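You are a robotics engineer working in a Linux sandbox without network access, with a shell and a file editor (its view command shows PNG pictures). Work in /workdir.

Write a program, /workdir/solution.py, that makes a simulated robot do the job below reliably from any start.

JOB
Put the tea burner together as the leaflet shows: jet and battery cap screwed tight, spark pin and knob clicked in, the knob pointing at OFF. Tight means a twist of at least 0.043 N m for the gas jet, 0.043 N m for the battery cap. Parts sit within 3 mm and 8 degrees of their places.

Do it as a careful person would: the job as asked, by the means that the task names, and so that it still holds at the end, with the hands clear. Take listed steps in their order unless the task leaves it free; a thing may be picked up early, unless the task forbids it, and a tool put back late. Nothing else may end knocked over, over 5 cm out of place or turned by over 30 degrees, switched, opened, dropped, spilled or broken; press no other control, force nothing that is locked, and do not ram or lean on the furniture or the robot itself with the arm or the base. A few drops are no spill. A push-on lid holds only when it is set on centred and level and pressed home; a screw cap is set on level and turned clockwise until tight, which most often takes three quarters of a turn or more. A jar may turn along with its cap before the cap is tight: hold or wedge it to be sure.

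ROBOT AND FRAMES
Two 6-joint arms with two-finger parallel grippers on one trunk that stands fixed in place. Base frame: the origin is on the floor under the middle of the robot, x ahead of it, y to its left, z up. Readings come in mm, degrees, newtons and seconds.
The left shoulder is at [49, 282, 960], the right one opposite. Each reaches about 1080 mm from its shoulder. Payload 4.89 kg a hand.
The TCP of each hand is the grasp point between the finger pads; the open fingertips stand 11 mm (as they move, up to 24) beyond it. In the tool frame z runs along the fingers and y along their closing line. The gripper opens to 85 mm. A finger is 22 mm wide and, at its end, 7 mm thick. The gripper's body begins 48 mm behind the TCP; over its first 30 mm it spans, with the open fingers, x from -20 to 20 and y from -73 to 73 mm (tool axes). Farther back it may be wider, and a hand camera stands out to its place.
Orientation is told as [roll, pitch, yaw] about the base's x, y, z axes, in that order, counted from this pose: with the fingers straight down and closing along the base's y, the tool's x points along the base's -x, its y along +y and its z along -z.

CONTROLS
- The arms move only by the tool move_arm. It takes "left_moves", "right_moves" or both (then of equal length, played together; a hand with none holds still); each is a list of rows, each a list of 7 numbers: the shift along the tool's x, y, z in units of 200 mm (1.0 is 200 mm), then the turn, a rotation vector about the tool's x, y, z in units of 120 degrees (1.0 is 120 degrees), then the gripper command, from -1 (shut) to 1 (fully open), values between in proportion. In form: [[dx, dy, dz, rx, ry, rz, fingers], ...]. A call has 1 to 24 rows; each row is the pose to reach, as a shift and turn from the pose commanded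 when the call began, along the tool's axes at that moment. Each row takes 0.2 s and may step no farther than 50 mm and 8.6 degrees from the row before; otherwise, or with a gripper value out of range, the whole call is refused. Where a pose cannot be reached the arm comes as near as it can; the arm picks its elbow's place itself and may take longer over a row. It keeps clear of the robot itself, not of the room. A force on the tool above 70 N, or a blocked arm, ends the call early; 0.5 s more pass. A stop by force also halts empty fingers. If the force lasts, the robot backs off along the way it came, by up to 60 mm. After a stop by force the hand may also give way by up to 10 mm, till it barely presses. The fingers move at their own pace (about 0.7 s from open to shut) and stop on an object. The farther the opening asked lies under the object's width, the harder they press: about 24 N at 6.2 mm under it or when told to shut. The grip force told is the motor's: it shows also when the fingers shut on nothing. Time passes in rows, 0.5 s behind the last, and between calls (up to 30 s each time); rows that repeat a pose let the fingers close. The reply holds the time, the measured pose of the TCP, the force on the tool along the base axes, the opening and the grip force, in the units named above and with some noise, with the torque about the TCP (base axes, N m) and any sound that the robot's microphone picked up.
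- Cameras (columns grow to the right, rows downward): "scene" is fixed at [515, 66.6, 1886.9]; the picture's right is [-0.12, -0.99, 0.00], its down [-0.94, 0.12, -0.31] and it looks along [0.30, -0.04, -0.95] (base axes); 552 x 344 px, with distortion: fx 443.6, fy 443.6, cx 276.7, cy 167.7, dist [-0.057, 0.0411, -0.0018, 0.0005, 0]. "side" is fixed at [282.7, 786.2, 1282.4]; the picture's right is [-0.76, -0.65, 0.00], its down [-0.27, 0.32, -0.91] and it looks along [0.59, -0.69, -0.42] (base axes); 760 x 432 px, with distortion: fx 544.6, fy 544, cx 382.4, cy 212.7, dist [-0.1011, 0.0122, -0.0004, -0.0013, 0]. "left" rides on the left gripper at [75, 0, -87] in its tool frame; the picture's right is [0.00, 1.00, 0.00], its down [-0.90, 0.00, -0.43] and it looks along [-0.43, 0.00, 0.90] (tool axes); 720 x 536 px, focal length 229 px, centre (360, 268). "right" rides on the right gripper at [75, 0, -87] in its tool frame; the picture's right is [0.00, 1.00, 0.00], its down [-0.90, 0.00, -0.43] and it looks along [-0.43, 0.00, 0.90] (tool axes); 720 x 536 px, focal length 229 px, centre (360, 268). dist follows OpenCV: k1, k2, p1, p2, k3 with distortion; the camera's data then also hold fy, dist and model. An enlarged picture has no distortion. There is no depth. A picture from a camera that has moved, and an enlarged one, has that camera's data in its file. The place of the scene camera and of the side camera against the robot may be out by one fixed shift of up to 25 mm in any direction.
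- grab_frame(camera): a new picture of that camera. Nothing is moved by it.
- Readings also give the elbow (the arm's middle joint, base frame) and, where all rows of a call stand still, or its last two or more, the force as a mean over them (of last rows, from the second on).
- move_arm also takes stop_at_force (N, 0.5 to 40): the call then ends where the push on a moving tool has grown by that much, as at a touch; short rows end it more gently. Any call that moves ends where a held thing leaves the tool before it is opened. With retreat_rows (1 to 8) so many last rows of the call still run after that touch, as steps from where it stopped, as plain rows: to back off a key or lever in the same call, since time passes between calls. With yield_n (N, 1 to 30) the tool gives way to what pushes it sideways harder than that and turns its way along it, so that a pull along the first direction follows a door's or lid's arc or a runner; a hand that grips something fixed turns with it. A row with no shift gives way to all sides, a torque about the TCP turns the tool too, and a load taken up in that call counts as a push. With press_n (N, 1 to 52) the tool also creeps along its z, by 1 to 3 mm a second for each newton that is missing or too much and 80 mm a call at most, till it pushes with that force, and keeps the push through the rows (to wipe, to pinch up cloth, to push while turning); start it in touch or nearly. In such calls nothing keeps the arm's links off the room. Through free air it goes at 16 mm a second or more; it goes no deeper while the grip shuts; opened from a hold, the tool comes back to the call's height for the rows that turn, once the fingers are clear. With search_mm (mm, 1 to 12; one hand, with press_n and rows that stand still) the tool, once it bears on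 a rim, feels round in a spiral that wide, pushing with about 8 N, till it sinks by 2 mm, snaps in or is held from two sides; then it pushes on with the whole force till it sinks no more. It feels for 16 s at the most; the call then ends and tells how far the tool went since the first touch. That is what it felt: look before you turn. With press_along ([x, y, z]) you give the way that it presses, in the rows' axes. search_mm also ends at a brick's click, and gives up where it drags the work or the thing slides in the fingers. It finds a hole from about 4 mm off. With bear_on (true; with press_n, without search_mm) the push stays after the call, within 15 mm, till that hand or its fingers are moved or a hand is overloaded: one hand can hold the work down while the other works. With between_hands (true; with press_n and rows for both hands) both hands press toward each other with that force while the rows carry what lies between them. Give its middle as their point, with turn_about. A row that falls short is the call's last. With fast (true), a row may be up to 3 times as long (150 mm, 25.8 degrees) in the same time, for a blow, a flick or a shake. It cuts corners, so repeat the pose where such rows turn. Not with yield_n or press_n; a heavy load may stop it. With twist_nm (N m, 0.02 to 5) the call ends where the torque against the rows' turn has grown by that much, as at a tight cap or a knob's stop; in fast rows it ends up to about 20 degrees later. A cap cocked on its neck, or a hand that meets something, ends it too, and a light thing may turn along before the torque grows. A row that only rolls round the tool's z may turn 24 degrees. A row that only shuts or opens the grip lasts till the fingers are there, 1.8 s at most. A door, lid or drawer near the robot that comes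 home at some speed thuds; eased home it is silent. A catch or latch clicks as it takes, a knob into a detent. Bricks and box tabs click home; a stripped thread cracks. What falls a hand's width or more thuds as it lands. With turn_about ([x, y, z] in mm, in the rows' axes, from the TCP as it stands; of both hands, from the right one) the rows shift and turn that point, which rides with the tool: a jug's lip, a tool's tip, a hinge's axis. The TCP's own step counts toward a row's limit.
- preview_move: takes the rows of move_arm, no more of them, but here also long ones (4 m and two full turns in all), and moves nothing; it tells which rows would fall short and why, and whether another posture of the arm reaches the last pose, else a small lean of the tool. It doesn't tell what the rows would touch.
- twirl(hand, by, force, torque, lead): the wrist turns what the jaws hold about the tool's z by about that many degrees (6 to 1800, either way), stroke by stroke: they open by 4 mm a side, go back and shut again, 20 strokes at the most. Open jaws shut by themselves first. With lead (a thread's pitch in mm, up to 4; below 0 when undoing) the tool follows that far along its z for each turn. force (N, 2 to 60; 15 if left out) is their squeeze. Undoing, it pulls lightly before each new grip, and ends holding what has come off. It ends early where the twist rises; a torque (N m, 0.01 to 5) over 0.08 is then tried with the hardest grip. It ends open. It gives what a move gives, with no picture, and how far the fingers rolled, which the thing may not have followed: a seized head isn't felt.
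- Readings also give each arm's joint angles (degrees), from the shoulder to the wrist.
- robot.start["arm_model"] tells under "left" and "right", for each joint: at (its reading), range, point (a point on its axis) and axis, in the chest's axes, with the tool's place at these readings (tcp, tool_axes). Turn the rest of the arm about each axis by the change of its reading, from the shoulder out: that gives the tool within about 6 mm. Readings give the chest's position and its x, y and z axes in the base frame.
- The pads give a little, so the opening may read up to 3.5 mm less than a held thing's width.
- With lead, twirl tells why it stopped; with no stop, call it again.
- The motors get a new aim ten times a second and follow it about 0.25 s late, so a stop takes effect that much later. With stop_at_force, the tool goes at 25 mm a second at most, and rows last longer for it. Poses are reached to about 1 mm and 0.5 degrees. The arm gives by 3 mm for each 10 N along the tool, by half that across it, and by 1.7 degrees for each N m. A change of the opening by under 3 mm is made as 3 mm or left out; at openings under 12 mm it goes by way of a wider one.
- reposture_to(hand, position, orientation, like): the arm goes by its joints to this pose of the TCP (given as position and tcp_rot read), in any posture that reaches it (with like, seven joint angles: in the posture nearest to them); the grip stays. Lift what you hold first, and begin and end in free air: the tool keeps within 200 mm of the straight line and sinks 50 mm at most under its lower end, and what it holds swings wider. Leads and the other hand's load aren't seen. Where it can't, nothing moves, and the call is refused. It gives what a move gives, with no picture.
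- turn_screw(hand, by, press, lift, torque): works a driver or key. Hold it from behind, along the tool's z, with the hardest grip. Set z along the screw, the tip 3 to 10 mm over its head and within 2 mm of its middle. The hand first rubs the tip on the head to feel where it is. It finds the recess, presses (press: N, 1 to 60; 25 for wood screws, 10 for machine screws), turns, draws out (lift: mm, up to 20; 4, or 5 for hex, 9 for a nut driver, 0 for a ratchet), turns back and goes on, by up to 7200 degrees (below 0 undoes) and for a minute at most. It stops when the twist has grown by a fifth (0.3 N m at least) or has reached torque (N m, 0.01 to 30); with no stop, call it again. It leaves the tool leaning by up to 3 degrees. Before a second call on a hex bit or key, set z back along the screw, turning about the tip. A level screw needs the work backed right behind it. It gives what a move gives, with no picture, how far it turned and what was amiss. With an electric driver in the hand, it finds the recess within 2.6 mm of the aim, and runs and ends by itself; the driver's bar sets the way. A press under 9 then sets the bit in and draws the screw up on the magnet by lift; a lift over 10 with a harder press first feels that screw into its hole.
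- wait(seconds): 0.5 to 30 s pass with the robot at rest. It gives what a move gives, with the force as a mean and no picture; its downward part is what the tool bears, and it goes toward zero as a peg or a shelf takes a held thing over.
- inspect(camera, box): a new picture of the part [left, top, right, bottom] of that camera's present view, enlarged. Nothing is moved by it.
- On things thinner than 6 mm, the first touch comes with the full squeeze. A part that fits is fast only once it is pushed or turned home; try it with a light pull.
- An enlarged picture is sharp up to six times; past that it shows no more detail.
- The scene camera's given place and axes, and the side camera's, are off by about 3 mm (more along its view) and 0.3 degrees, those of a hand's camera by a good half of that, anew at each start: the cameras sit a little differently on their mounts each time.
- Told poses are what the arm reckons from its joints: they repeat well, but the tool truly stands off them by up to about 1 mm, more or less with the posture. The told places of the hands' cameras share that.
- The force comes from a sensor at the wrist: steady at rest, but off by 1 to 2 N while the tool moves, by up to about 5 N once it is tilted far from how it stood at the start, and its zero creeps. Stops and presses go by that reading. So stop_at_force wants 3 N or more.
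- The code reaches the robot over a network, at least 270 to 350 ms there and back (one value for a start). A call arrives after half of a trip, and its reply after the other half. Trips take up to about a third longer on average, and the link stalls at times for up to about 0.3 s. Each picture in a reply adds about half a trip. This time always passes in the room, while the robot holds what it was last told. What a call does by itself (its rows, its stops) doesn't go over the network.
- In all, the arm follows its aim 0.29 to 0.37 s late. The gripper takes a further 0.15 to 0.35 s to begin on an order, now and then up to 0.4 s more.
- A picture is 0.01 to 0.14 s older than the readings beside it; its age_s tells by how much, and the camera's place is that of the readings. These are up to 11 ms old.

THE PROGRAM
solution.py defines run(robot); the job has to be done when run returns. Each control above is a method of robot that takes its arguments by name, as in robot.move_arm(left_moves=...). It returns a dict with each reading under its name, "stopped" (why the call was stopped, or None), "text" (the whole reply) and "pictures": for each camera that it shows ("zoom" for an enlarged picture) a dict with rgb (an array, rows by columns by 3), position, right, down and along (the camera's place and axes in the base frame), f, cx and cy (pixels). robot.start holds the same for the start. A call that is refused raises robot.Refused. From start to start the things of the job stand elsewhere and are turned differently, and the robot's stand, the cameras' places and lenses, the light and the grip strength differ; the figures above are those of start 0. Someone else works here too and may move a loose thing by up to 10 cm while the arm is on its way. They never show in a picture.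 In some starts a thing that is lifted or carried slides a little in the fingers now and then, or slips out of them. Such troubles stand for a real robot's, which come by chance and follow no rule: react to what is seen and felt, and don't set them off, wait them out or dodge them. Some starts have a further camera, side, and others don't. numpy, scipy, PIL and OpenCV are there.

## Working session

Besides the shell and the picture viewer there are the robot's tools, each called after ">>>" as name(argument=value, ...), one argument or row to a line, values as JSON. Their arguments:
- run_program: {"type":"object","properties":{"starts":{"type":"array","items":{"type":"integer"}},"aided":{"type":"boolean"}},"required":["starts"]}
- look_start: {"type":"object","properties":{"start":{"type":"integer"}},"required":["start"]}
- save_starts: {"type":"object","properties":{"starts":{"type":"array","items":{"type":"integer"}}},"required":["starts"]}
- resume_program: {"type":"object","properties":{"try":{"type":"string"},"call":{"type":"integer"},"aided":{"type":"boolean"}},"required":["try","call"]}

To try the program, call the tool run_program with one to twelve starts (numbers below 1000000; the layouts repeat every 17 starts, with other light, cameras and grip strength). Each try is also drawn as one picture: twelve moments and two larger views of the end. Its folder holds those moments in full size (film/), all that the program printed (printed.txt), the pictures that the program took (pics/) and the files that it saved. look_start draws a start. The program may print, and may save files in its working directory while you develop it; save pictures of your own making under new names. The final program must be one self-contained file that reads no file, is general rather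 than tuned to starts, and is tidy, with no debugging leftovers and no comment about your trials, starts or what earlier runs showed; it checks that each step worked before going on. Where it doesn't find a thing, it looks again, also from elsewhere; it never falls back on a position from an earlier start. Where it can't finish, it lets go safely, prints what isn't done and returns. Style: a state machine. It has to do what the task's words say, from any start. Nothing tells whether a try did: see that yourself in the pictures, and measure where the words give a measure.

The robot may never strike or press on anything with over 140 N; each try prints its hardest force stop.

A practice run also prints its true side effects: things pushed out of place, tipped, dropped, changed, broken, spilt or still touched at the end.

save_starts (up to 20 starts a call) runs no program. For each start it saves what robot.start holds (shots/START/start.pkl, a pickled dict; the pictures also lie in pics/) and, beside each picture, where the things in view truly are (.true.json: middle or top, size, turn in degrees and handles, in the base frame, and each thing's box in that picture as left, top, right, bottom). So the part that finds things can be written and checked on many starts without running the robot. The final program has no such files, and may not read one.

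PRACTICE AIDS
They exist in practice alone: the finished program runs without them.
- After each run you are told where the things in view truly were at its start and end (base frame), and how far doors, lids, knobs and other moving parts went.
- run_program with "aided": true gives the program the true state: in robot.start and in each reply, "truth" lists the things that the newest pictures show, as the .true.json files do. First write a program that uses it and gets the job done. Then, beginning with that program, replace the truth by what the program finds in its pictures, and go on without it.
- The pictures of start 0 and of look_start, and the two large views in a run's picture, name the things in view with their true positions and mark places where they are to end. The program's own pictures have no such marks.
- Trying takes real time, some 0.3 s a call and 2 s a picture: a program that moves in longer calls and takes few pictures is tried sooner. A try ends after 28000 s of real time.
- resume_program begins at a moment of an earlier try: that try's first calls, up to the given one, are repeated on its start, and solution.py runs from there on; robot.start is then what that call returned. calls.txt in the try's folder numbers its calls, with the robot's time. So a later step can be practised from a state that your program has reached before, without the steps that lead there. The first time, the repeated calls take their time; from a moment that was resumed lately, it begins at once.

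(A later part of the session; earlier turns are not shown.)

```bash
cd /workdir; sed -n 1020,1500p solution.py
```

```text
            fall = max(foot - tips + 1, 0)
            targets = places @ raised(attitude, fall - foot)
            costs = prices + strain(hand, targets @ grip.tool, grip, relief)
            costs += afterwards if tilt - swung > steady else 0
            cost = taking + costs.min() + (tilt - swung + fall) / 3
            moves.append(Move(cost, part, hand, grip, pose, targets[costs.argmin()], tipping=True))
    return cheapest(moves, 24)


# ---------------------------------------------------------------- finding things on the table

PAINTED = 0.2


def ramp(value, none, full):
    return np.clip((value - none) / (full - none), 0, 1)


def table_colour(view, table):
    """The colour of the table in a picture from high over it."""
    pixels = view.project(lattice(620, 1100, -500, 500, table, table, 10))[0]
    columns, rows = pixels[view.inside(pixels)].astype(int).T
    return np.median(view.rgb[rows, columns], 0).astype(np.float32)


def paint_maps(view, colour):
    """For each paint, how much each pixel looks like it; colours are judged against the table's."""
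    smooth = cv2.GaussianBlur(view.rgb.astype(np.float32), (0, 0), 0.6)
    light, green, blue = np.moveaxis(np.log((smooth + 8) / (colour + 8)), 2, 0)
    red = light - green
    yellow = green - blue - 0.2 * red
    return {
        TABLE: ramp(np.abs(red), 0.26, 0.14) * ramp(np.abs(yellow), 0.16, 0.08) * ramp(light, -1.2, -0.8),
        BLACK: ramp(light, -0.45, -0.8) * ramp(np.abs(yellow), 0.3, 0.2),
        GREY: ramp(red, -0.15, -0.3) * ramp(np.abs(yellow), 0.25, 0.12) * ramp(light, -1.1, -0.7),
        YELLOW: ramp(yellow, 0.1, 0.22),
        RED: ramp(red, 0.18, 0.35) * ramp(yellow, 0.2, 0.05),
        BLUE: ramp(yellow, -0.12, -0.3) * ramp(red, 0.2, 0.0)}


def painted(view, paints, shape, pose):
    """How many of a shape's points show their paint in a picture, and how many are in sight."""
    points = moved(pose, shape.points)
    seen = view.shows(points, points)
    columns, rows = np.rint(view.project(points[seen])[0]).astype(int).T
    return sum(paints[paint][rows, columns][shape.paint[seen] == paint].sum() for paint in set(shape.paint)), seen.sum()


class Chart:
    """A picture of the table laid out on the floor plan, without what has been accounted for."""

    CELL, CORNER, SIZE, BORDER = 2.0, np.array([540.0, -720.0]), (350, 700), 110

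    def __init__(self, view, table):
        self.view, self.table = view, table
        self.colour = table_colour(view, table)
        self.paints = paint_maps(view, self.colour)
        self.open = np.ones((view.height, view.width), np.float32)
        self.layers = {}
        self.cover(view.fingers, 9)

    def cover(self, cloud, margin=2):
        """Takes a thing's picture out of the search."""
        pixels, depth = self.view.project(cloud)
        columns, rows = np.rint(pixels[self.view.inside(pixels) & (depth > 1)]).astype(int).T
        mask = np.ones_like(self.open)
        mask[rows, columns] = 0
        self.open = self.open * cv2.erode(mask, np.ones((2 * margin - 1,) * 2, np.uint8))
        self.layers = {}

    def layer(self, paint, height):
        """The paint (or, for None, what is in sight at all) along the rays through a level plane."""
        if (paint, height) not in self.layers:
            corners = np.array([[0, 0], [0, 1], [1, 0], [1, 1]], np.float32) * 50 + 150
            places = self.CORNER + (corners - self.BORDER) * self.CELL
            local = (np.column_stack([places, np.full(4, self.table + height)]) - self.view.eye) @ self.view.axes.T
            pixels = self.view.centre + self.view.focal * local[:, :2] / local[:, 2:]
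            warp = cv2.getPerspectiveTransform(corners[:, ::-1].copy(), pixels.astype(np.float32))
            picture = self.open if paint is None else self.paints[paint] * self.open
            size = [int(n) for n in np.add(self.SIZE, 2 * self.BORDER)[::-1]]
            flags = cv2.INTER_LINEAR | cv2.WARP_INVERSE_MAP
            self.layers[paint, height] = cv2.warpPerspective(picture, warp, size, flags=flags)
        return self.layers[paint, height]

    def window(self, layer, offset=(0, 0)):
        i, j = np.rint(np.divide(offset, self.CELL)).astype(int) + self.BORDER
        return layer[i:i + self.SIZE[0], j:j + self.SIZE[1]]

    def match(self, stencil, yaw):
        """For each cell, how well the stencil's paint lies there with bare table on all sides."""
        inner, paint, sides, top = stencil
        score = sum(self.window(self.layer(paint, 3 * round(z / 3)), (x, y)) for x, y, z in moved(turn(z=yaw), inner))
        bare, seen = (np.maximum(self.layer(kind, 0), self.layer(kind, top)) for kind in (TABLE, None))
        for side in sides:
            offsets = moved(turn(z=yaw), side)[:, :2]
            found, possible = (1 + sum(self.window(layer, at) for at in offsets) for layer in (bare, seen))
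            score *= found / possible
        return score / len(inner)

    def likeness(self, shape, pose, past):
        """How far the picture bears out a shape's paints, less for one that is mostly hidden; and how well it shows."""
        views = [self.view.toward(pose, clouds) for clouds in ((), past)]
        (_, facing), (borne, seen) = (painted(view, self.paints, shape, pose) for view in views)
        whole = max(facing, 0.3 * len(shape.points))
        return borne / (0.7 * seen + 0.3 * whole), (seen / whole) ** 2


def stencil_of(shape):
    """Points inside a resting shape, the paint that it shows from above, points round it, and its height."""
    cell, margin = Chart.CELL, 6
    corner = shape.points[:, :2].min(0) - margin * cell
    cells = tuple(np.rint((shape.points[:, :2] - corner) / cell).astype(int).T)
    size = np.max(cells, 1) + margin + 1
    low, high, top = np.full(size, np.inf), np.full(size, -np.inf), np.full(size, -np.inf)
    np.maximum.at(top, cells, shape.points[:, 2])
    main = np.bincount(shape.paint[shape.points[:, 2] > top[cells] - 0.5]).argmax()
    np.minimum.at(low, cells, np.where(shape.paint == main, shape.points[:, 2], 1e3))
    np.maximum.at(high, cells, np.where(shape.paint == main, shape.points[:, 2], -1e3))
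    solid = np.isfinite(low).astype(np.uint8)
    depth, gap = (cv2.distanceTransform(mask, cv2.DIST_L2, 3) for mask in (solid, 1 - solid))
    inner, outer = np.argwhere((depth > 1.2) & (high >= low)), np.argwhere((gap > 1.2) & (gap < 3.2))
    inner, outer = (np.random.default_rng(0).permutation(found)[:count] for found, count in ((inner, 70), (outer, 56)))
    heights = 0.25 * low[tuple(inner.T)] + 0.75 * high[tuple(inner.T)]
    outer = outer[np.argsort((np.arctan2(*((outer - size / 2) / size).T) + np.pi / 4) % (2 * np.pi))]
    sides = np.array_split(np.pad(corner + outer * cell, ((0, 0), (0, 1))), 4)
    return np.column_stack([corner + inner * cell, heights]), main, sides, round(high.max())


def breadth(shape):
    return float(np.ptp(shape.points[:, :2], axis=0).max())


def is_round(points):
    """Whether these points look about as wide from every side."""
    widths = np.ptp(points[::5] @ circle(1, 0, 0.3).T, axis=0)
    return widths.max() < 1.2 * widths.min()


def settle(view, name, pose, reach, past, trust_turn=False):
    """Fits a resting thing to a picture, trying each turn of it that looks much alike from above."""
    shape, views = SHAPES[name], [view.toward(pose, past)]
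    symmetry = PARTS[name].symmetry if name in PARTS else (0,)
    standing, sliding = abs(pose[2, 2]) > 0.7, motions_of(x=reach, y=reach)
    if standing and symmetry == ROUND:
        return fit_shape(views, shape, pose, sliding, 2)
    if trust_turn:
        trials = [pose]
    elif standing and is_round(shape.points):
        trials = [pose @ turn(z=a) for a in range(0, 360 // len(symmetry), 20)]
    else:
        trials = [turned_about(pose, moved(pose, shape.points.mean(0)), turn(z=a)) for a in BOTH_WAYS]
    motions = np.vstack([sliding, motions_of(pose if standing else np.eye(4), c=4 if trust_turn else 12)])
    return max((fit_shape(views, shape, trial, motions, 3) for trial in trials), key=lambda fit: fit[1])


class Survey:
    """What pictures from high over the table show on it."""

    def __init__(self, views, table, earlier, dead_ends):
        self.charts = [Chart(view, table) for view in views]
        self.table, self.earlier, self.dead_ends = table, earlier, dead_ends
        self.poses, self.clouds = {}, []

    def accept(self, name, pose):
        self.poses[name] = pose
        self.clouds.append(moved(pose, SHAPES[name].points))
        for chart in self.charts:
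            chart.cover(self.clouds[-1])

    def floor_plan(self):
        """How far each cell lies inside the table's edge, and whether it shows something not accounted for."""
        bare, seen = (np.max([chart.window(chart.layer(paint, 0)) for chart in self.charts], 0) > 0.5
                      for paint in (TABLE, None))
        patches = cv2.morphologyEx(np.uint8(bare), cv2.MORPH_OPEN, np.ones((21, 21), np.uint8))
        top = np.zeros_like(patches)
        if patches.any():
            cv2.fillConvexPoly(top, cv2.convexHull(cv2.findNonZero(patches)), 1)
        return cv2.distanceTransform(np.pad(top, 1), cv2.DIST_L2, 5)[1:-1, 1:-1] * Chart.CELL, np.uint8(seen & ~bare)

    def too_large(self, shape):
        """The cells on or at the edge of a thing on the table that is far larger than the shape, like the leaflet."""
        (inland, unknown), brush = self.floor_plan(), np.ones((3, 3), np.uint8)
        _, patches, boxes, _ = cv2.connectedComponentsWithStats(cv2.erode(unknown & (inland > 4), brush))
        large = boxes[:, 2:4].max(1) * Chart.CELL > norm(np.ptp(shape.points, axis=0)) + 70
        return cv2.dilate(np.uint8(large[patches] & (patches > 0)), brush, iterations=7) > 0

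    def guesses(self, shape, rest):
        """The places where the colours best suit a shape that rests in this way."""
        rest = shift(*-moved(rest, shape.middle) * [1, 1, 0]) @ rest
        resting = shape.at(rest)
        stencil = stencil_of(resting)
        yaws = [0] if is_round(resting.points) and shape is not BODY else range(0, 180, 10)
        scores = np.array([[chart.match(stencil, yaw) for chart in self.charts] for yaw in yaws])
        scores = (scores.max(1) + 0.3 * scores.min(1)) * np.where(self.too_large(resting), 0.35, 1.0)
        enough, apart = max(0.15, 0.55 * scores.max()), int(breadth(resting) / 2 / Chart.CELL) + 5
        for _ in range(3):
            k, i, j = np.unravel_index(scores.argmax(), scores.shape)
            if scores[k, i, j] > enough:
                place = Chart.CORNER + Chart.CELL * np.array([i, j])
                yield float(scores[k, i, j]), shift(*place, self.table) @ turn(z=yaws[k]) @ rest
            scores[:, max(i - apart, 0):i + apart, max(j - apart, 0):j + apart] = 0

    def likeliest(self, name):
        """A thing's likeliest pose, after its score by colours and edges."""
        shape, found = SHAPES[name], [(0.0, None)]
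        guesses = list(self.guesses(shape, PARTS[name].rest if name in PARTS else np.eye(4)))
        if name == 'spark pin' and 'block' in self.poses:
            guesses.append((0.8, self.poses['block'] @ PIN_IN_BLOCK))
        if name in self.earlier:
            guesses.append((0.8, self.earlier[name]))
        for match, pose in guesses:
            if any(norm((moved(pose, shape.middle) - place)[:2]) < 30 for place in self.dead_ends.get(name, ())):
                continue
            chart = max(self.charts, key=lambda chart: chart.likeness(shape, pose, self.clouds)[0])
            pose, edges = settle(chart.view, name, pose, 5 + breadth(shape) / 30, self.clouds)
            likeness, sight = np.transpose([chart.likeness(shape, pose, self.clouds) for chart in self.charts])
            found.append((match * edges * (likeness @ sight) / (sight.sum() + 1e-6), pose))
        return max(found, key=lambda entry: entry[0])

    def find(self, names):
        """Accounts for the things, the large and the plain to see first."""
        names = sorted(names, key=lambda name: -breadth(SHAPES[name]))
        for enough in (0.3, 0.17, 0.07):
            for name in names:
                if name not in self.poses:
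                    score, pose = self.likeliest(name)
                    if score > enough:
                        self.accept(name, pose)


class Ground:
    """The table top as a survey shows it: spots well inside it, and what is neither table nor a thing of the job."""

    TALL = 320.0

    def __init__(self, survey):
        self.table = survey.table
        (inland, unknown), brush = survey.floor_plan(), np.ones((9, 9), np.uint8)
        unknown = cv2.morphologyEx(unknown, cv2.MORPH_OPEN, brush)
        self.foreign = np.pad(cv2.dilate(unknown | (inland == 0), brush), 1, constant_values=1)
        self.spots = Chart.CORNER + 10 * Chart.CELL * np.argwhere((inland > 70)[::10, ::10])
        clutter = Chart.CORNER + Chart.CELL * np.argwhere(unknown & (inland > 12))
        self.clutter = np.column_stack([clutter, np.full(len(clutter), self.table + self.TALL)])

    def foreign_in(self, view):
        """The pixels of a picture that look at something foreign."""
        pixels = np.stack(np.meshgrid(np.arange(view.width), np.arange(view.height)), -1)
        rays = np.pad((pixels - view.centre) / view.focal, ((0, 0), (0, 0), (0, 1)), constant_values=1) @ view.axes
        places = view.eye[:2] + rays[..., :2] * (self.table - view.eye[2]) / np.minimum(rays[..., 2:], -1e-3)
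        cells = np.clip((places - Chart.CORNER) / Chart.CELL + 1.5, 0, np.add(Chart.SIZE, 1)).astype(int)
        return self.foreign[cells[..., 0], cells[..., 1]] > 0


# ---------------------------------------------------------------- finding a part that may lie any way

class Clues:
    """The paints and edges in a picture that the known things do not account for."""

    BINS = 8

    def __init__(self, view, colour, ground, known, near):
        clouds = [moved(pose, SHAPES[name].points) for name, pose in known.items()]
        self.view = view = view.toward(shift(*near), clouds)
        self.scale = float(view.focal / view.project(near)[1])
        self.all_paints = paint_maps(view, colour)
        self.paints = np.array([self.all_paints[paint] for paint in sorted(self.all_paints)])
        foreign = ground.foreign_in(view) & (self.marked(np.vstack(clouds), 3) == 0)
        for paint, layer in enumerate(self.paints):
            alike = np.vstack([cloud[SHAPES[name].paint == paint] for cloud, name in zip(clouds, known)])
            layer *= ~foreign * (1 - 0.7 * self.marked(alike, 1.5))
        grain = max(self.scale / 2, 1)
        tones = [cv2.GaussianBlur(view.tone, (0, 0), blur) for blur in (grain - 0.7, 3 * grain)]
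        sharp, soft = np.array([[cv2.Sobel(tone, cv2.CV_32F, *order) for order in ((1, 0), (0, 1))] for tone in tones])
        slopes = (sharp - soft) * grain * (np.hypot(*sharp) > np.hypot(*soft))
        dx, dy = np.take_along_axis(slopes, np.hypot(*slopes).argmax(2)[None, ..., None], 3)[..., 0]
        edges = cv2.Canny((dx * 1000).astype(np.int16), (dy * 1000).astype(np.int16), 170, 340, L2gradient=True) > 0
        outlines = [view.visible_edges(SHAPES[name], pose)[:, 0] for name, pose in known.items()]
        edges &= foreign + self.marked(np.vstack(outlines), 1.5) + self.marked(view.fingers, 0.5) == 0
        across = np.degrees(np.arctan2(dy, dx))
        blanks = [~edges | (np.abs(wrap(across - a, 180)) > 24) for a in np.arange(self.BINS) * 180 / self.BINS + 90]
        self.gaps = [cv2.distanceTransform(np.uint8(mask), cv2.DIST_L2, 3).clip(0, 999) / self.scale for mask in blanks]
        self.nearness = None

    def marked(self, points, margin):
        """The pixels within the margin round these points."""
        pixels, depth = self.view.project(points)
        columns, rows = np.rint(pixels[self.view.inside(pixels) & (depth > 1)]).astype(int).T
        mask = np.zeros((self.view.height, self.view.width), np.uint8)
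        mask[rows, columns] = 1
        return cv2.dilate(mask, np.ones((2 * math.ceil(margin * self.scale) + 1,) * 2, np.uint8))

    def soften(self, tolerance):
        """Sets how near an edge must lie; edges count for less where they are dense."""
        near = [np.exp(-0.5 * (gap / tolerance) ** 2) for gap in self.gaps]
        width = int(12 * tolerance * self.scale)
        self.nearness = np.array([layer - cv2.blur(layer, (width, width)) for layer in near])

    def sample(self, points):
        """The rows and columns of points, and whether each is in sight."""
        view = self.view
        pixels, depth = view.project(points)
        seen = view.inside(pixels)
        columns, rows = np.moveaxis((pixels + 0.5).astype(int) * seen[..., None], -1, 0)
        nearest = view.screen[(rows / view.cell).astype(int), (columns / view.cell).astype(int)]
        return rows, columns, seen & (depth < nearest + 8)

    def weigh(self, poses, points, paint, edges):
        """For each pose, the sums of the paint that is found, the paint in sight, and the same for edges."""
        rows, columns, seen = self.sample(riding(poses, points))
        paints = (self.paints[paint, rows, columns] * seen).mean(1), seen.mean(1)
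        eyes = riding(inv(poses), self.view.eye[None]).astype(np.float32)[:, 0]
        first, second = (eyes @ edges[:, k].T > (edges[:, 0] * edges[:, k]).sum(1) for k in (2, 3))
        weight = (first ^ second) + (first & second) * np.float32(0.5) * ((edges[:, 2] * edges[:, 3]).sum(1) < 0.8)
        places, ahead = riding(poses, edges[:, 0]), riding(poses, edges[:, 0] + edges[:, 1])
        dx, dy = np.moveaxis(self.view.project(ahead)[0] - self.view.project(places)[0], -1, 0)
        rows, columns, seen = self.sample(places)
        near = self.nearness[np.rint(np.arctan2(dy, dx) * self.BINS / np.pi).astype(int) % self.BINS, rows, columns]
        share = seen * weight / (weight.sum(1, keepdims=True) + 1e-6)
        return np.array([*paints, (near * share).sum(1), share.sum(1)])


def faceted(shape):
    """A shape's edges, with its round walls broken into facets."""
    edges = [shape.edges]
    for frame, (r0, z0), (r1, z1) in shape.walls:
        normals = [moved(turn(z=a), [z1 - z0, 0, r0 - r1]) for a in (-15, 15)]
        line = edge_line([r0, 0, z0], [r1, 0, z1], *normals)
        edges += [moved_edges(frame @ turn(z=a), line) for a in range(0, 360, 30)]
    return np.vstack(edges)


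def hunt(clues, shape, relief, zones, dead_ends=()):
    """The likeliest poses of a shape: many are tried, and the best are shaken into place.

    A zone is a place, how far round it to try, and how many poses to try there.
    """
    dice = np.random.default_rng(len(dead_ends))
    chosen = dice.choice(len(shape.points), 60)
    points, paint = shape.points[chosen] - shape.middle, shape.paint[chosen]
    edges = moved_edges(shift(*-shape.middle), dice.permutation(faceted(shape))[:160])
    radius = np.linalg.norm(points, axis=1).mean()

    def scores(poses):
        borne, seen, edged, outlined = sum(clue.weigh(poses, points, paint, edges) for clue in clues)
        fresh = np.prod([np.linalg.norm(poses[:, :2, 3] - place[:2], axis=1) > 30 for place in dead_ends], 0)
        return (0.25 + borne / (seen + 0.3)) * (0.1 + edged / (outlined + 0.3)) * fresh

    def best(poses, count, apart):
        chunks = np.array_split(poses, len(poses) // 3000 + 1)
        poses = poses[np.argsort(-np.concatenate([scores(chunk) for chunk in chunks]))]
        kinds = np.rint(np.column_stack([poses[:, :3, 3], 1.5 * radius * poses[:, :3, 2]]) / apart)
        return poses[np.sort(np.unique(kinds, axis=0, return_index=True)[1])[:count]]

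    places = np.vstack([dice.normal(place[:2], spread, (tries, 2)) for place, spread, tries in zones])
    angles = dice.uniform(0, [360, 180, 360], (len(places), 3))
    angles[::2, 1] = dice.normal(0, 18, len(angles[::2]))
    poses = np.tile(np.eye(4), (len(places), 1, 1))
    poses[:, :2, 3], poses[:, :3, :3] = places, Rotation.from_euler('zyz', angles, degrees=True).as_matrix()
    poses[:, 2, 3] = relief.overlap(poses, edges[:, 0], 0)
    for tolerance, kept in ((5, 1000), (3.5, 400), (2.5, 200), (1.8, 100), (1.2, 50), (0.8, 30)):
        for clue in clues:
            clue.soften(max(tolerance * min(radius / 20, 1), 1 / clue.scale))
        for _ in range(3):
            poses = best(poses, kept, 2 * tolerance + 2)
            shaken = np.repeat(poses, 4000 // kept, 0)
            sizes = tolerance * dice.uniform(0.1, 1.2, (len(shaken), 1))
            turns = Rotation.from_rotvec(dice.normal(0, 1 / radius, (len(shaken), 3)) * sizes)
            shaken[:, :3, :3] = turns.as_matrix() @ shaken[:, :3, :3]
            shaken[:, :3, 3] += dice.normal(0, 1, (len(shaken), 3)) * sizes
            shaken[:, 2, 3] += relief.gap(shaken, edges[:, 0])
            poses = np.vstack([poses, shaken])
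    return list(best(poses, 5, radius) @ shift(*-shape.middle))


def levelled(part, pose, relief):
    """A pose made exact where it is close to one in which the part rests on a flat top."""
    shape = part.shape
    for rest in (np.eye(4), part.rest):
        level = turn(z=heading(pose[:3, 2])) @ rest
        if math.radians(angle_between(pose[:3, 2], level[:3, 2])) * breadth(shape.at(rest)) < 5:
            pose = turned_about(pose, moved(pose, shape.middle), swing(pose[:3, 2], level[:3, 2]))
    rise = relief.gap(pose, shape.points)
    return raised(pose, rise) if abs(rise) < 5 else pose


def make_out(clues, part, relief, lead, *guesses):
    """How a part lies near a lead or other guesses, and how well pictures from close by bear that out."""
    shape, views, found = part.shape, [clue.view for clue in clues], []

    def weigh(pose):
        pose, score = fit_shape(views, shape, pose, motions_of(x=2, y=2, z=2, a=5, b=5, c=5), 3)
        length = sum(len(view.visible_edges(shape, pose)) for view in views)
        borne, seen = np.sum([painted(clue.view, clue.all_paints, shape, pose) for clue in clues], 0)
        upright = tilt_of(pose) < 45
        if borne > PAINTED * seen and (tilt_of(pose) < 90 or not part.reversible):
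            found.append(((score - 0.3) * length * (1.15 if upright else 1.0), score, pose))

    zone = moved(lead, shape.middle), 6 + breadth(shape) / 10, 25000
    for pose in (lead, *guesses, *hunt(clues, shape, relief, [zone])):
        weigh(pose)
        weigh(pose @ turned_about(np.eye(4), shape.middle, turn(x=180)))
    _, score, pose = max(found, key=lambda entry: entry[0], default=(0.0, 0.0, lead))
    return pose, score


# ---------------------------------------------------------------- the job

USUAL_TABLE = 740.0
LOOKOUTS = ((780, 250), (780, 130), (780, 390), (700, 250))
GLIMPSED = 0.25
TWIST = 0.1
NUDGE = 36.0
PATIENCE = 18


class Job:
    """The state machine. Each state does one thing, checks it, and returns the next state."""

    def __init__(self, robot):
        self.readings = Readings(robot)
        self.hands = [Hand(self.readings, name) for name in ('left', 'right')]
        self.table, self.table_felt = USUAL_TABLE, False
        self.poses, self.ground, self.colours = {}, None, {}
        self.todo, self.done = list(PARTS), []
        self.move = self.held = self.block_home = None
        self.begin_step()

    def begin_step(self):
        self.setbacks, self.bumps, self.dead_ends, self.misses = [], [], [], 0
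        self.lost_at, self.placed = None, False

    # What is known

    @property
    def part(self):
        return self.move.part

    @property
    def hand(self):
        return self.move.hand

    def clouds(self, *without):
        return [moved(pose, SHAPES[name].points) for name, pose in self.poses.items() if name not in without]

    def relief(self, *without):
        return Relief(self.table, self.clouds(*without) + ([self.ground.clutter] if self.ground else []), self.bumps)

    def clues(self, hand, view, near):
        known = {name: pose for name, pose in self.poses.items() if name != self.todo[0]}
        return Clues(view, self.colours[hand.name], self.ground, known, near)

    def neighbours(self, name, reach):
        """The loose things within reach of a thing, the nearest first."""
        room = Relief(self.table, [moved(self.poses[name], SHAPES[name].points)]).room
        gaps = {other: room(moved(pose, SHAPES[other].points[::7])).min()
                for other, pose in self.poses.items() if other not in (name, 'body', *self.done)}
        return sorted((other for other in gaps if gaps[other] < reach), key=gaps.get)

    def update(self, name, pose):
        """Notes a thing's pose; the fitted parts go along with the body."""
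        for fitted in self.done if name == 'body' else ():
            self.poses[fitted] = pose @ inv(self.poses['body']) @ self.poses[fitted]
        self.poses[name] = pose

    def track(self, name, view, reach, in_front=NO_POINTS):
        """Corrects the place of the body or a fitted part by a picture. Returns whether it was seen."""
        before, focus = self.poses[name], self.seat(PARTS[self.todo[0]])
        view = view.toward(focus, self.clouds(name) + [in_front])
        turning = {} if name in PARTS and PARTS[name].symmetry == ROUND else {'c': reach / 5}
        motions = motions_of(x=reach, y=reach, **turning, z=0.3)
        fits = [fit_shape([view], SHAPES[name], before, motions, search, focus[:3, 3]) for search in (2, 3)]
        pose, score = max(fits, key=lambda fit: fit[1])
        if score > GLIMPSED:
            self.update(name, raised(pose, (before - pose)[2, 3]))
        return score > GLIMPSED

    def seat(self, part):
        """Where a part belongs, going by where its mate is."""
        seat = self.poses['body'] @ part.seat
        if part.mate != 'body':
            seat[:2, 3] = self.poses[part.mate][:2, 3]
```

```bash
cd /workdir; sed -n 1500,1995p solution.py
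```

```text
            seat[:2, 3] = self.poses[part.mate][:2, 3]
        return seat

    def seated(self, part, pose):
        """Whether a part in this pose is in its place."""
        error = inv(self.seat(part)) @ pose
        off = moved(error, part.shape.middle) - part.shape.middle
        askew = wrap(heading(error[:3, 0]), 360 / len(part.symmetry)) if part.keyed else 0.0
        level = tilt_of(error) < min(8, math.degrees(4.5 / breadth(part.shape)))
        return norm(off[:2]) < 3 and abs(off[2]) < 3 and level and abs(askew) < 8

    def by_seat(self, part, place):
        return norm(place[:2] - self.seat(part)[:2, 3]) < 50

    def lead(self, part, survey):
        """Where to look closer for a lost part; the second guess at one lost over its seat is that it fell in."""
        if len(self.dead_ends) == 1 and self.by_seat(part, self.lost_at):
            return self.seat(part)
        zones = [(self.lost_at, 90 + 25 * self.misses, 60000)]
        zones += [(survey.poses[part.name][:3, 3], 15, 5000)] if part.name in survey.poses else []
        near = np.append(self.lost_at[:2], self.table + 30)
        clues = [self.clues(hand, chart.view, near) for hand, chart in zip(self.hands, survey.charts)]
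        return hunt(clues, part.shape, self.relief(part.name), zones, self.dead_ends[-2:])[0]

    def bare_spots(self, near, count, part=None):
        """Places on the table with room for a part or else for the shut fingers, each with its cost."""
        spots = self.ground.spots
        if part:
            room = self.relief(part.name).room(spots) - breadth(part.shape.at(part.rest)) / 2
        else:
            room = self.relief().room(spots) - 2 * PAD
        costs = np.linalg.norm(spots - near[:2, 3], axis=1) / 250 + np.maximum(70 - room, 0) / 25
        costs[room < 15] = np.inf
        for _ in range(count):
            if np.isfinite(costs).any():
                spot = spots[costs.argmin()]
                yield spot, costs.min()
                costs[np.linalg.norm(spots - spot, axis=1) < 90] = np.inf

    def rests(self, part, near):
        """Poses on the bare table in which a part can be put down, each with its cost."""
        rest = part.rest if tilt_of(near) > 45 else np.eye(4)
        yaws = ROUND if tilt_of(rest) > 45 else range(0, 360 // len(part.symmetry), 15)
        return [(shift(*spot, self.table) @ turn(z=yaw) @ rest, cost)
                for spot, cost in self.bare_spots(near, 6, part) for yaw in yaws]

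    def holding(self):
        if self.held is None:
            return False
        return abs(self.hand.opening - self.move.grip.width) < min(5, self.move.grip.width / 2)

    def height(self):
        """How far the held part is over its target."""
        return (self.hand.pose @ self.held - self.move.target)[2, 3]

    def load(self, hand):
        """Points of what a hand carries, in the tool's frame."""
        if self.held is None or hand is not self.hand:
            return NO_POINTS
        points = self.part.shape.points
        return moved(self.held, points[::len(points) // 600 + 1])

    def park(self, *working):
        """Takes the idle hands well out of the way."""
        for hand in sorted(self.hands, key=lambda hand: -hand.side * hand.pose[1, 3]):
            spot = shift(420, hand.side * 600, self.table + 260) @ turn(z=hand.side * 30) @ FINGERS_DOWN
            if hand not in working and norm((hand.pose - spot)[:3, 3]) > 30:
                hand.travel(spot, self.relief(), opening=WIDE_OPEN)

    def adopt(self, moves):
        """Takes up the first of these moves that the arm can make."""
        for move in moves:
            hand, relief = move.hand, self.relief(move.part.name)
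            self.park(hand)
            source, target = move.source @ move.grip.tool, move.target @ move.grip.tool
            fetch = hand.route(hand.pose, source, relief, fast=True) if self.held is None else [hand.pose]
            if hand.can_follow(fetch + hand.route(fetch[-1], target, relief, fast=True)):
                self.move = move
                return True
        return False

    def setback(self, trouble, remedy):
        """The state that deals with a trouble, unless this step has had too many."""
        self.setbacks.append(trouble)
        return remedy if len(self.setbacks) <= PATIENCE else self.give_up

    def try_again(self, trouble):
        """Offers the held part to its seat anew: as before, then turned otherwise, then with another grip."""
        tries = self.setbacks.count(trouble)
        if tries:
            self.bumps.append(self.move.target @ inv(self.held))
        return self.setback(trouble, (self.carry, self.aim, self.put_down)[tries % 3])

    # Finding things

    def survey(self):
        """Looks over the whole table with both hands' cameras; after a miss, from elsewhere."""
        x, y = LOOKOUTS[self.misses % len(LOOKOUTS)]
        for hand in sorted(self.hands, key=lambda hand: hand.side * hand.pose[1, 3]):
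            lookout = shift(x, hand.side * y, self.table + 425) @ turn(y=-10) @ FINGERS_DOWN
            hand.travel(lookout, self.relief(), self.load(hand), None if len(self.load(hand)) else WIDE_OPEN)
        if self.held is not None and not self.holding():
            return self.setback('it slipped out of the fingers', self.let_go)
        views = []
        for hand in self.hands:
            middle = hand.pose[1, 3]
            views.append(hand.look(lattice(585, 1210, middle - 330, middle + 330, self.table, self.table, 700), 0))
            views[-1].fingers = np.vstack([views[-1].fingers, moved(hand.pose, self.load(hand))])
        part = PARTS[self.todo[0]]
        survey = Survey(views, self.table, self.poses, {part.name: self.dead_ends[-2:]})
        survey.find(['body'])
        if 'body' not in survey.poses:
            self.misses += 1
            return self.setback('the body was not found', self.survey)
        if 'body' not in self.poses or rows_between(self.poses['body'], survey.poses['body'], 6, 2) > 1:
            self.update('body', survey.poses['body'])
        for name in self.done:
            survey.accept(name, self.poses[name])
        loose = [name for name in ('block', *self.todo) if self.held is None or name != self.part.name]
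        survey.find(loose)
        self.poses.update({name: survey.poses[name] for name in loose if name in survey.poses})
        self.colours = {hand.name: chart.colour for hand, chart in zip(self.hands, survey.charts)}
        if self.ground is None or (self.lost_at is None and set(loose) <= set(survey.poses)):
            self.ground = Ground(survey)
        if self.lost_at is None and self.misses < 2 and not set(loose) <= set(self.poses):
            self.misses += 1
            return self.survey
        if not self.table_felt:
            return self.feel_table
        if self.held is not None:
            return self.aim
        if self.lost_at is not None:
            self.poses[part.name] = self.lead(part, survey)
            return self.search
        if part.name in self.poses:
            return self.choose
        self.misses += 1
        faint = survey.likeliest(part.name)[1]
        if faint is not None:
            self.poses[part.name] = faint
        return self.setback('it was not found', self.survey if faint is None else self.search)

    def search(self):
        """Looks from two sides at where the next part may be, and works out how it lies."""
        part, relief = PARTS[self.todo[0]], self.relief()
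        lead, clues = self.poses[part.name], []
        place = moved(lead, part.shape.middle)
        by_seat = self.by_seat(part, place)
        hand = max(self.hands, key=lambda hand: hand.side * place[1])
        self.park(hand)
        for side in (-1, 1):
            yaw = math.degrees(hand.bearing(place)) + side * (40, 20, 60)[self.misses % 3]
            spot = hand.within_reach(shift(*place) @ turn(z=yaw) @ turn(y=-10) @ FINGERS_DOWN, 70)
            lift = max(relief.overlap(spot, np.vstack([gripper_points(round(WIDE_OPEN), 4), HOUSING]), ROOMY) + 35, 100)
            hand.travel(hand.within_reach(raised(spot, lift)), relief, opening=WIDE_OPEN)
            if by_seat and not clues:
                self.track('body', hand.look(), 8)
            view = hand.look(moved(lead, some(part.shape.points, 500)), 25 + breadth(part.shape) / 8)
            clues.append(self.clues(hand, view, place))
        pose, score = make_out(clues, part, self.relief(part.name), lead, *[self.seat(part)] * by_seat)
        fitted = score > GLIMPSED if self.placed else score > part.plain and not part.proud
        if fitted and self.seated(part, pose):
            self.poses[part.name] = self.seat(part)
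            return self.next_step
        if score < part.plain:
            del self.poses[part.name]
            self.dead_ends.append(place)
            self.misses += 1
            return self.setback('it was not found again', self.survey)
        self.poses[part.name] = levelled(part, pose, self.relief(part.name))
        self.lost_at = moved(pose, part.shape.middle)
        return self.choose

    def feel_table(self):
        """Learns the table's height by a light touch on a bare spot; a surprise is checked elsewhere."""
        hand, height = self.hands[1], self.table + tip_reach(SHUT)
        touches = [shift(*spot, height) @ FINGERS_DOWN for spot, _ in self.bare_spots(hand.pose, 8)]
        touches = [touch for touch in touches if hand.posture(raised(touch, 60))[0] > 40]
        touch = touches[self.misses % len(touches)] if touches else None
        self.park(hand)
        if touch is None or hand.travel(raised(touch, 40), self.relief(), opening=SHUT):
            self.misses += 1
            return self.setback('the table could not be felt', self.survey)
        near = raised(touch, 6)
        hand.play(paced([hand.pose, near], 4) + paced([near, raised(touch, -25)], 1.5), stop_at_force=4)
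        error = (hand.pose - touch)[2, 3]
        hand.rise(40)
        self.table += error
        self.poses = {name: raised(pose, error) for name, pose in self.poses.items()}
        self.table_felt = abs(error) < 1.5 + self.misses
        if not self.table_felt:
            self.misses += 1
            return self.setback('the table was not at the height supposed', self.survey)
        return self.choose

    # Taking a part

    def choose(self):
        """Picks the hand and the grip for the next part."""
        part = PARTS[self.todo[0]]
        if part.name not in self.poses:
            return self.survey
        pose, relief = self.poses[part.name], self.relief(part.name)
        if self.adopt(plan_moves(self.hands, part, pose, self.seat(part), relief, self.rests(part, pose))):
            return self.approach
        spots = list(self.bare_spots(pose, 5, part))
        fallen = tilt_of(pose) > 10 and not part.lies
        if fallen and spots and self.adopt(plan_righting(self.hands, part, pose, relief, spots)):
            return self.approach
        return self.make_room

    def make_room(self):
        """Plans to set a neighbour a little aside that keeps the fingers from the next part."""
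        part, moves = PARTS[self.todo[0]], []
        pose = self.poses[part.name]
        away = Relief(self.table, [moved(pose, part.shape.points)]).room
        for name in self.neighbours(part.name, 45):
            other, relief = PARTS.get(name, BLOCK), self.relief(name)
            picks = cheapest(ways_to_take(self.hands, other, self.poses[name], relief), 6)
            in_the_way = any(ways_to_take(self.hands, part, pose, self.relief(part.name, name)))
            home = self.block_home if other is BLOCK and self.block_home is not None else self.poses[name]
            for step in np.vstack([circle(NUDGE, 0, 9), circle(NUDGE * 0.6, 0, 9)]):
                rest = shift(*step) @ home
                points = moved(rest, other.shape.points[::7])
                room = relief.room(points).min()
                inland = np.linalg.norm(self.ground.spots - rest[:2, 3], axis=1).min(initial=np.inf) < 30
                if room > 4 and inland and norm((rest - self.poses[name])[:3, 3]) > 10:
                    cost = 20 * (not in_the_way) - min(away(points).min(), 40) / 4 - min(room, 12) / 3
                    moves += [to_rest(pick, rest, relief, cost) for pick in picks]
        self.misses += 1
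        second_look = self.search if self.lost_at is None else self.survey
        return self.setback('no grip on it is free', self.approach if self.adopt(cheapest(moves, 12)) else second_look)

    def approach(self):
        """Hovers over the part and takes a close look at it and its neighbours."""
        part, hand, move = self.part, self.hand, self.move
        relief, tool = self.relief(), move.source @ move.grip.tool
        lift = max(relief.overlap(tool, gripper_points(round(move.grip.opening), 4), ROOMY) + 15, 30)
        if hand.travel(hand.within_reach(raised(tool, lift)), relief, opening=move.grip.opening):
            return self.setback('the hand did not get to it', self.survey)
        view = hand.look(moved(move.source, part.shape.points[::20]), 22)
        pose, score = settle(view, part.name, self.poses[part.name], 9, self.clouds(part.name))
        trouble = 'it was not where it had been'
        second_look = trouble in self.setbacks
        if score < part.plain * (0.75 if second_look else 1.0):
            if second_look and part.name == self.todo[0]:
                self.lost_at = moved(move.source, part.shape.middle)
                self.misses += 1
            return self.setback(trouble, self.survey)
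        self.poses[part.name] = pose
        for name in self.neighbours(part.name, 25):
            near, score = settle(view, name, self.poses[name], 6, self.clouds(name), trust_turn=True)
            if score > PARTS.get(name, BLOCK).plain:
                self.poses[name] = near
        planned = move.source
        move.source = min((pose @ turn(z=a) for a in part.symmetry), key=lambda p: norm(turn_of(inv(planned) @ p)))
        change = rows_between(tool, move.source @ move.grip.tool, 1.5, 3)
        free = np.isfinite(strain(hand, move.source[None] @ move.grip.tool, move.grip, self.relief(part.name))[0])
        if change > 8 or (change > 1 and not free):
            return self.setback('it lay otherwise than it had seemed', self.choose)
        return self.pick

    def pick(self):
        """Grips the part; one that sits on its seat already is first tried with a light pull."""
        part, hand, move = self.part, self.hand, self.move
        tool = move.source @ move.grip.tool
        above = raised(tool, min((hand.pose - tool)[2, 3], 25))
        hand.go(above, tool, stop_at_force=8)
        if norm((hand.pose - tool)[:3, 3]) > 2.5:
            hand.rise(40)
            self.bumps.append(tool)
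            return self.setback('something was in the way of the fingers', self.choose)
        hand.set_fingers(SHUT)
        self.held = shift(*(inv(hand.pose) @ tool)[:3, 3] * [1, 0, 1]) @ inv(move.grip.tool)
        if not self.holding():
            return self.setback('the fingers did not close on it', self.let_go)
        del self.poses[part.name]
        if part.name == self.todo[0]:
            self.lost_at, self.placed = None, False
        if part is BLOCK and self.block_home is None:
            self.block_home = move.source
        if part.proud and norm((move.source - self.seat(part))[:3, 3]) < 6 and hand.push(8, 8):
            move.target, move.final = raised(move.source, (self.seat(part) - move.source)[2, 3]), True
            return self.unscrew if part.pitch else self.click
        return self.carry

    # Putting it in its place

    def as_held(self):
        """The present move, with the grip as it has turned out."""
        return replace(self.move, cost=0.0, grip=replace(self.move.grip, tool=inv(self.held)))

    def aim(self):
        """Chooses anew where to take the held part: to its seat if the present grip allows, else to the table."""
        moves = [to_seat(self.as_held(), self.seat(self.part), self.relief())] if self.part.name == self.todo[0] else []
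        return self.carry if self.adopt(cheapest(moves, 1)) else self.put_down

    def put_down(self):
        """Finds a place on the table for the held part."""
        move, relief = self.as_held(), self.relief()
        moves = [to_rest(move, rest, relief, cost) for rest, cost in self.rests(self.part, move.source)]
        if self.part is BLOCK or not self.adopt(cheapest(moves, 12)):
            self.move = replace(move, target=move.source, final=False, tipping=False)
        return self.carry

    def carry(self):
        hand, move = self.hand, self.move
        over = raised(move.target, self.part.entry + 12 if move.final else 15) @ inv(self.held)
        short = hand.travel(hand.within_reach(over, 2), self.relief(), self.load(hand))
        if not self.holding():
            return self.setback('it slipped out of the fingers', self.let_go)
        if short:
            return self.setback('the hand did not get there with it', self.put_down)
        return self.sight if move.final else self.lower

    def sight(self):
        """Measures the held part and its mate in one picture."""
        part, hand, move = self.part, self.hand, self.move
        expected = hand.pose @ self.held
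        outline = part.shape.points[::20]
        surround = np.vstack([outline, circle(30, 0, 10)])
        view = hand.look(np.vstack([moved(expected, outline), moved(move.target, surround)]))
        pinch = moved(hand.pose, [0, 0, tip_reach(move.grip.width) - 5])
        taken = move.source @ move.grip.tool
        level = expected @ inv(move.source) @ turn(z=heading(taken[:3, 1]) - 90)
        close = view.toward(expected)
        firm = motions_of(level, x=1.5, b=3, z=0.5, y=0.4, a=2, c=2)
        sliding = motions_of(hand.pose, x=9, z=9, b=16, y=0.5, a=3, c=3)
        sagging = motions_of(hand.pose, a=14, c=10, z=8, x=3, b=6, y=0.7)
        pose, score = fit_shape([close], part.shape, expected, firm, 2, pinch)
        loose = [fit_shape([close], part.shape, expected, motions, 3, pinch) for motions in (sliding, sagging)]
        slid, better = max(loose, key=lambda fit: fit[1])
        if better > score + 0.1:
            pose, score = slid, better
        if score < part.plain:
            return self.setback('it could not be made out in the fingers', self.put_down)
        self.held = inv(hand.pose) @ pose
        before, in_front = self.seat(part), moved(pose, part.shape.points)
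        if not self.track('body', hand.look(), 8, in_front):
            return self.setback('the body was not where it had been', self.survey)
        if not self.track(part.mate, view, 2, in_front) and part.mate != 'body':
            return self.setback(f'the {part.mate} was not where it had been', self.survey)
        move.target = self.seat(part) @ inv(before) @ move.target
        return self.lower

    def lower(self):
        """Lowers the part till it touches, and feels for the way in if that is too early."""
        part, hand, move = self.part, self.hand, self.move
        tool = move.target @ inv(self.held)
        entry, proud = (part.entry, part.proud) if move.final else (2, 0)
        over, near = raised(tool, entry + 5), raised(tool, min(entry, 8) + 1)
        self.readings.heard = ''
        hand.go(over)
        touched = hand.play(paced([over, near], 3) + paced([near, raised(tool, -9)], 1.6), stop_at_force=5)
        if not self.holding():
            return self.setback('it slipped out of the fingers', self.let_go)
        if not move.final:
            return self.release
        if self.height() > proud + part.slack:
            hand.feel_round()
        aside = norm((hand.pose @ self.held - move.target)[:2, 3])
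        if not touched or self.height() > proud + part.slack or aside > 8:
            return self.try_again('it did not go down to its seat')
        return self.screw if part.pitch else self.click if part.proud else self.release

    def click(self):
        """Pushes the part straight down, harder each time, till it snaps in or bears a light pull."""
        hand = self.hand
        for force in (20, 32):
            hand.push(-self.height() - 0.8 * force - 4, force)
            if 'snap' in self.readings.heard:
                return self.release
            if self.height() > 3:
                break
        before = self.height()
        if before < 1.5 and hand.push(7, 5) and self.height() < before + 1:
            return self.release
        return self.try_again('it did not click in')

    def wind(self, amount, torque):
        """Turns the held part clockwise, or back for an amount below zero, stroke by stroke.

        Returns how far it went, and whether the twist rose by the torque twice in a row.
        """
        part, hand, move = self.part, self.hand, self.move
        way, start = math.copysign(1, amount), min(self.height(), part.proud)
        axis, home = move.target[:3, 3], move.target @ inv(self.held)
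        turned, angle, stopped, tight = 0.0, 0.0, False, False

        def tool(at, done):
            height = np.clip(start - way * (0.7 + part.pitch * done / 360), 0, part.proud + 1)
            return raised(turned_about(home, axis, turn(z=-way * at)), height)

        angles = np.arange(-360, 361, 5)
        barred = angles[~np.isfinite(strain(hand, np.array([tool(a, 0) for a in angles]), move.grip, self.relief()))]
        first, last = barred[barred < -10].max(initial=-320) + 5, barred[barred > 10].min(initial=320) - 5
        step = 360 / len(part.symmetry)
        while turned < abs(amount) and last - first >= step + 20 and not tight:
            if last - angle < (20 if stopped else 5):
                back = angle - (angle - first) // step * step
                hand.set_fingers(move.grip.opening)
                hand.play([tool(a, turned) for a in (*np.arange(angle, back, -15)[1:], back, back)], fast=True)
                hand.set_fingers(SHUT)
                angle = back
                if abs(hand.opening - move.grip.width) > 3:
                    break
            confirming, goal = stopped, min(last, angle + 20) if stopped else last
            path = np.linspace(angle, goal, math.ceil((goal - angle) / (2 if confirming else 7.5)) + 1)[1:]
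            stopped = hand.play([tool(a, turned + a - angle) for a in path], twist_nm=torque)
            reached = last + 15 - (last + 15 + way * (heading(hand.pose[:3, 1]) - heading(home[:3, 1]))) % 360
            turned, angle, tight = turned + reached - angle, reached, stopped and confirming
        move.target = move.target @ turn(z=-way * angle)
        return turned, tight

    def screw(self):
        """Screws the part on till it is tight, which must not be long before the thread's end."""
        length = 360 * self.part.turns
        turned, tight = self.wind(length + 720, TWIST)
        if not self.holding():
            return self.setback('it came off its thread', self.let_go)
        if tight and turned > length - 240:
            return self.release
        return self.setback('it sat askew on its thread' if tight else 'it did not come tight', self.unscrew)

    def unscrew(self):
        """Takes the part off its thread for a fresh start."""
        self.wind(-360 * self.part.turns - 90, 5 * TWIST)
        if not self.holding():
            return self.setback('it came off its thread', self.let_go)
        if self.hand.push(8, 8):
            return self.setback('it stuck on its thread', self.unscrew)
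        return self.try_again('it had to be unscrewed')

    def release(self):
        hand, move = self.hand, self.move
        self.poses[self.part.name], self.held, self.placed = move.target, None, move.final
        hand.set_fingers(move.grip.opening)
        hand.rise(45)
        if move.tipping:
            self.lost_at = move.target[:3, 3]
        if move.final:
            return self.check
        return self.setback('it had to be gripped anew', self.search if move.tipping else self.choose)

    def check(self):
        """Looks whether the part sits in its place; in doubt, it is looked at from two more sides."""
        part, hand, move = self.part, self.hand, self.move
        view = hand.look(moved(move.target, part.shape.points[::20]), 15).toward(move.target, self.clouds(part.name))
        turning = {} if part.symmetry == ROUND else {'c': 30 if part.pitch else 8}
        motions = motions_of(x=4, y=4, **turning, z=2, a=3, b=3)
        pose, score = fit_shape([view], part.shape, move.target, motions, 2 + len(turning))
        borne, seen = painted(view, paint_maps(view, self.colours[hand.name]), part.shape, pose)
        if score > part.plain and borne > PAINTED * seen and self.seated(part, pose):
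            return self.next_step
        self.lost_at = move.target[:3, 3]
        return self.setback('it was not seen in its place', self.search)

    def next_step(self):
        self.done.append(self.todo.pop(0))
        self.begin_step()
        return self.choose if self.todo else self.finish

    # Troubles, and the end

    def let_go(self):
        """Opens a hand that has lost its part, and backs off to look again."""
        if self.part.name == self.todo[0]:
            self.lost_at = moved(self.hand.pose @ self.held, self.part.shape.middle)
        self.held = None
        self.hand.set_fingers(self.move.grip.opening)
        self.hand.rise(45)
        return self.survey

    def give_up(self):
        """Sets down what is held: on the bare table if that works, else where it is."""
        if self.holding():
            fast = self.move.final and self.height() < self.part.entry and self.hand.push(8, 8)
            if not fast and len(self.setbacks) == PATIENCE + 1:
                return self.put_down
            self.hand.push(self.table - self.hand.pose[2, 3], 4)
            self.let_go()
        return self.finish

    def finish(self):
        if self.todo:
            print(f'Stopped at the {self.todo[0]}: {self.setbacks[PATIENCE]}. Not done: {", ".join(self.todo)}.')
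        else:
            print('The tea burner is put together.')
        self.park()


def run(robot):
    job = Job(robot)
    state = job.survey
    while state:
        state = state()
```

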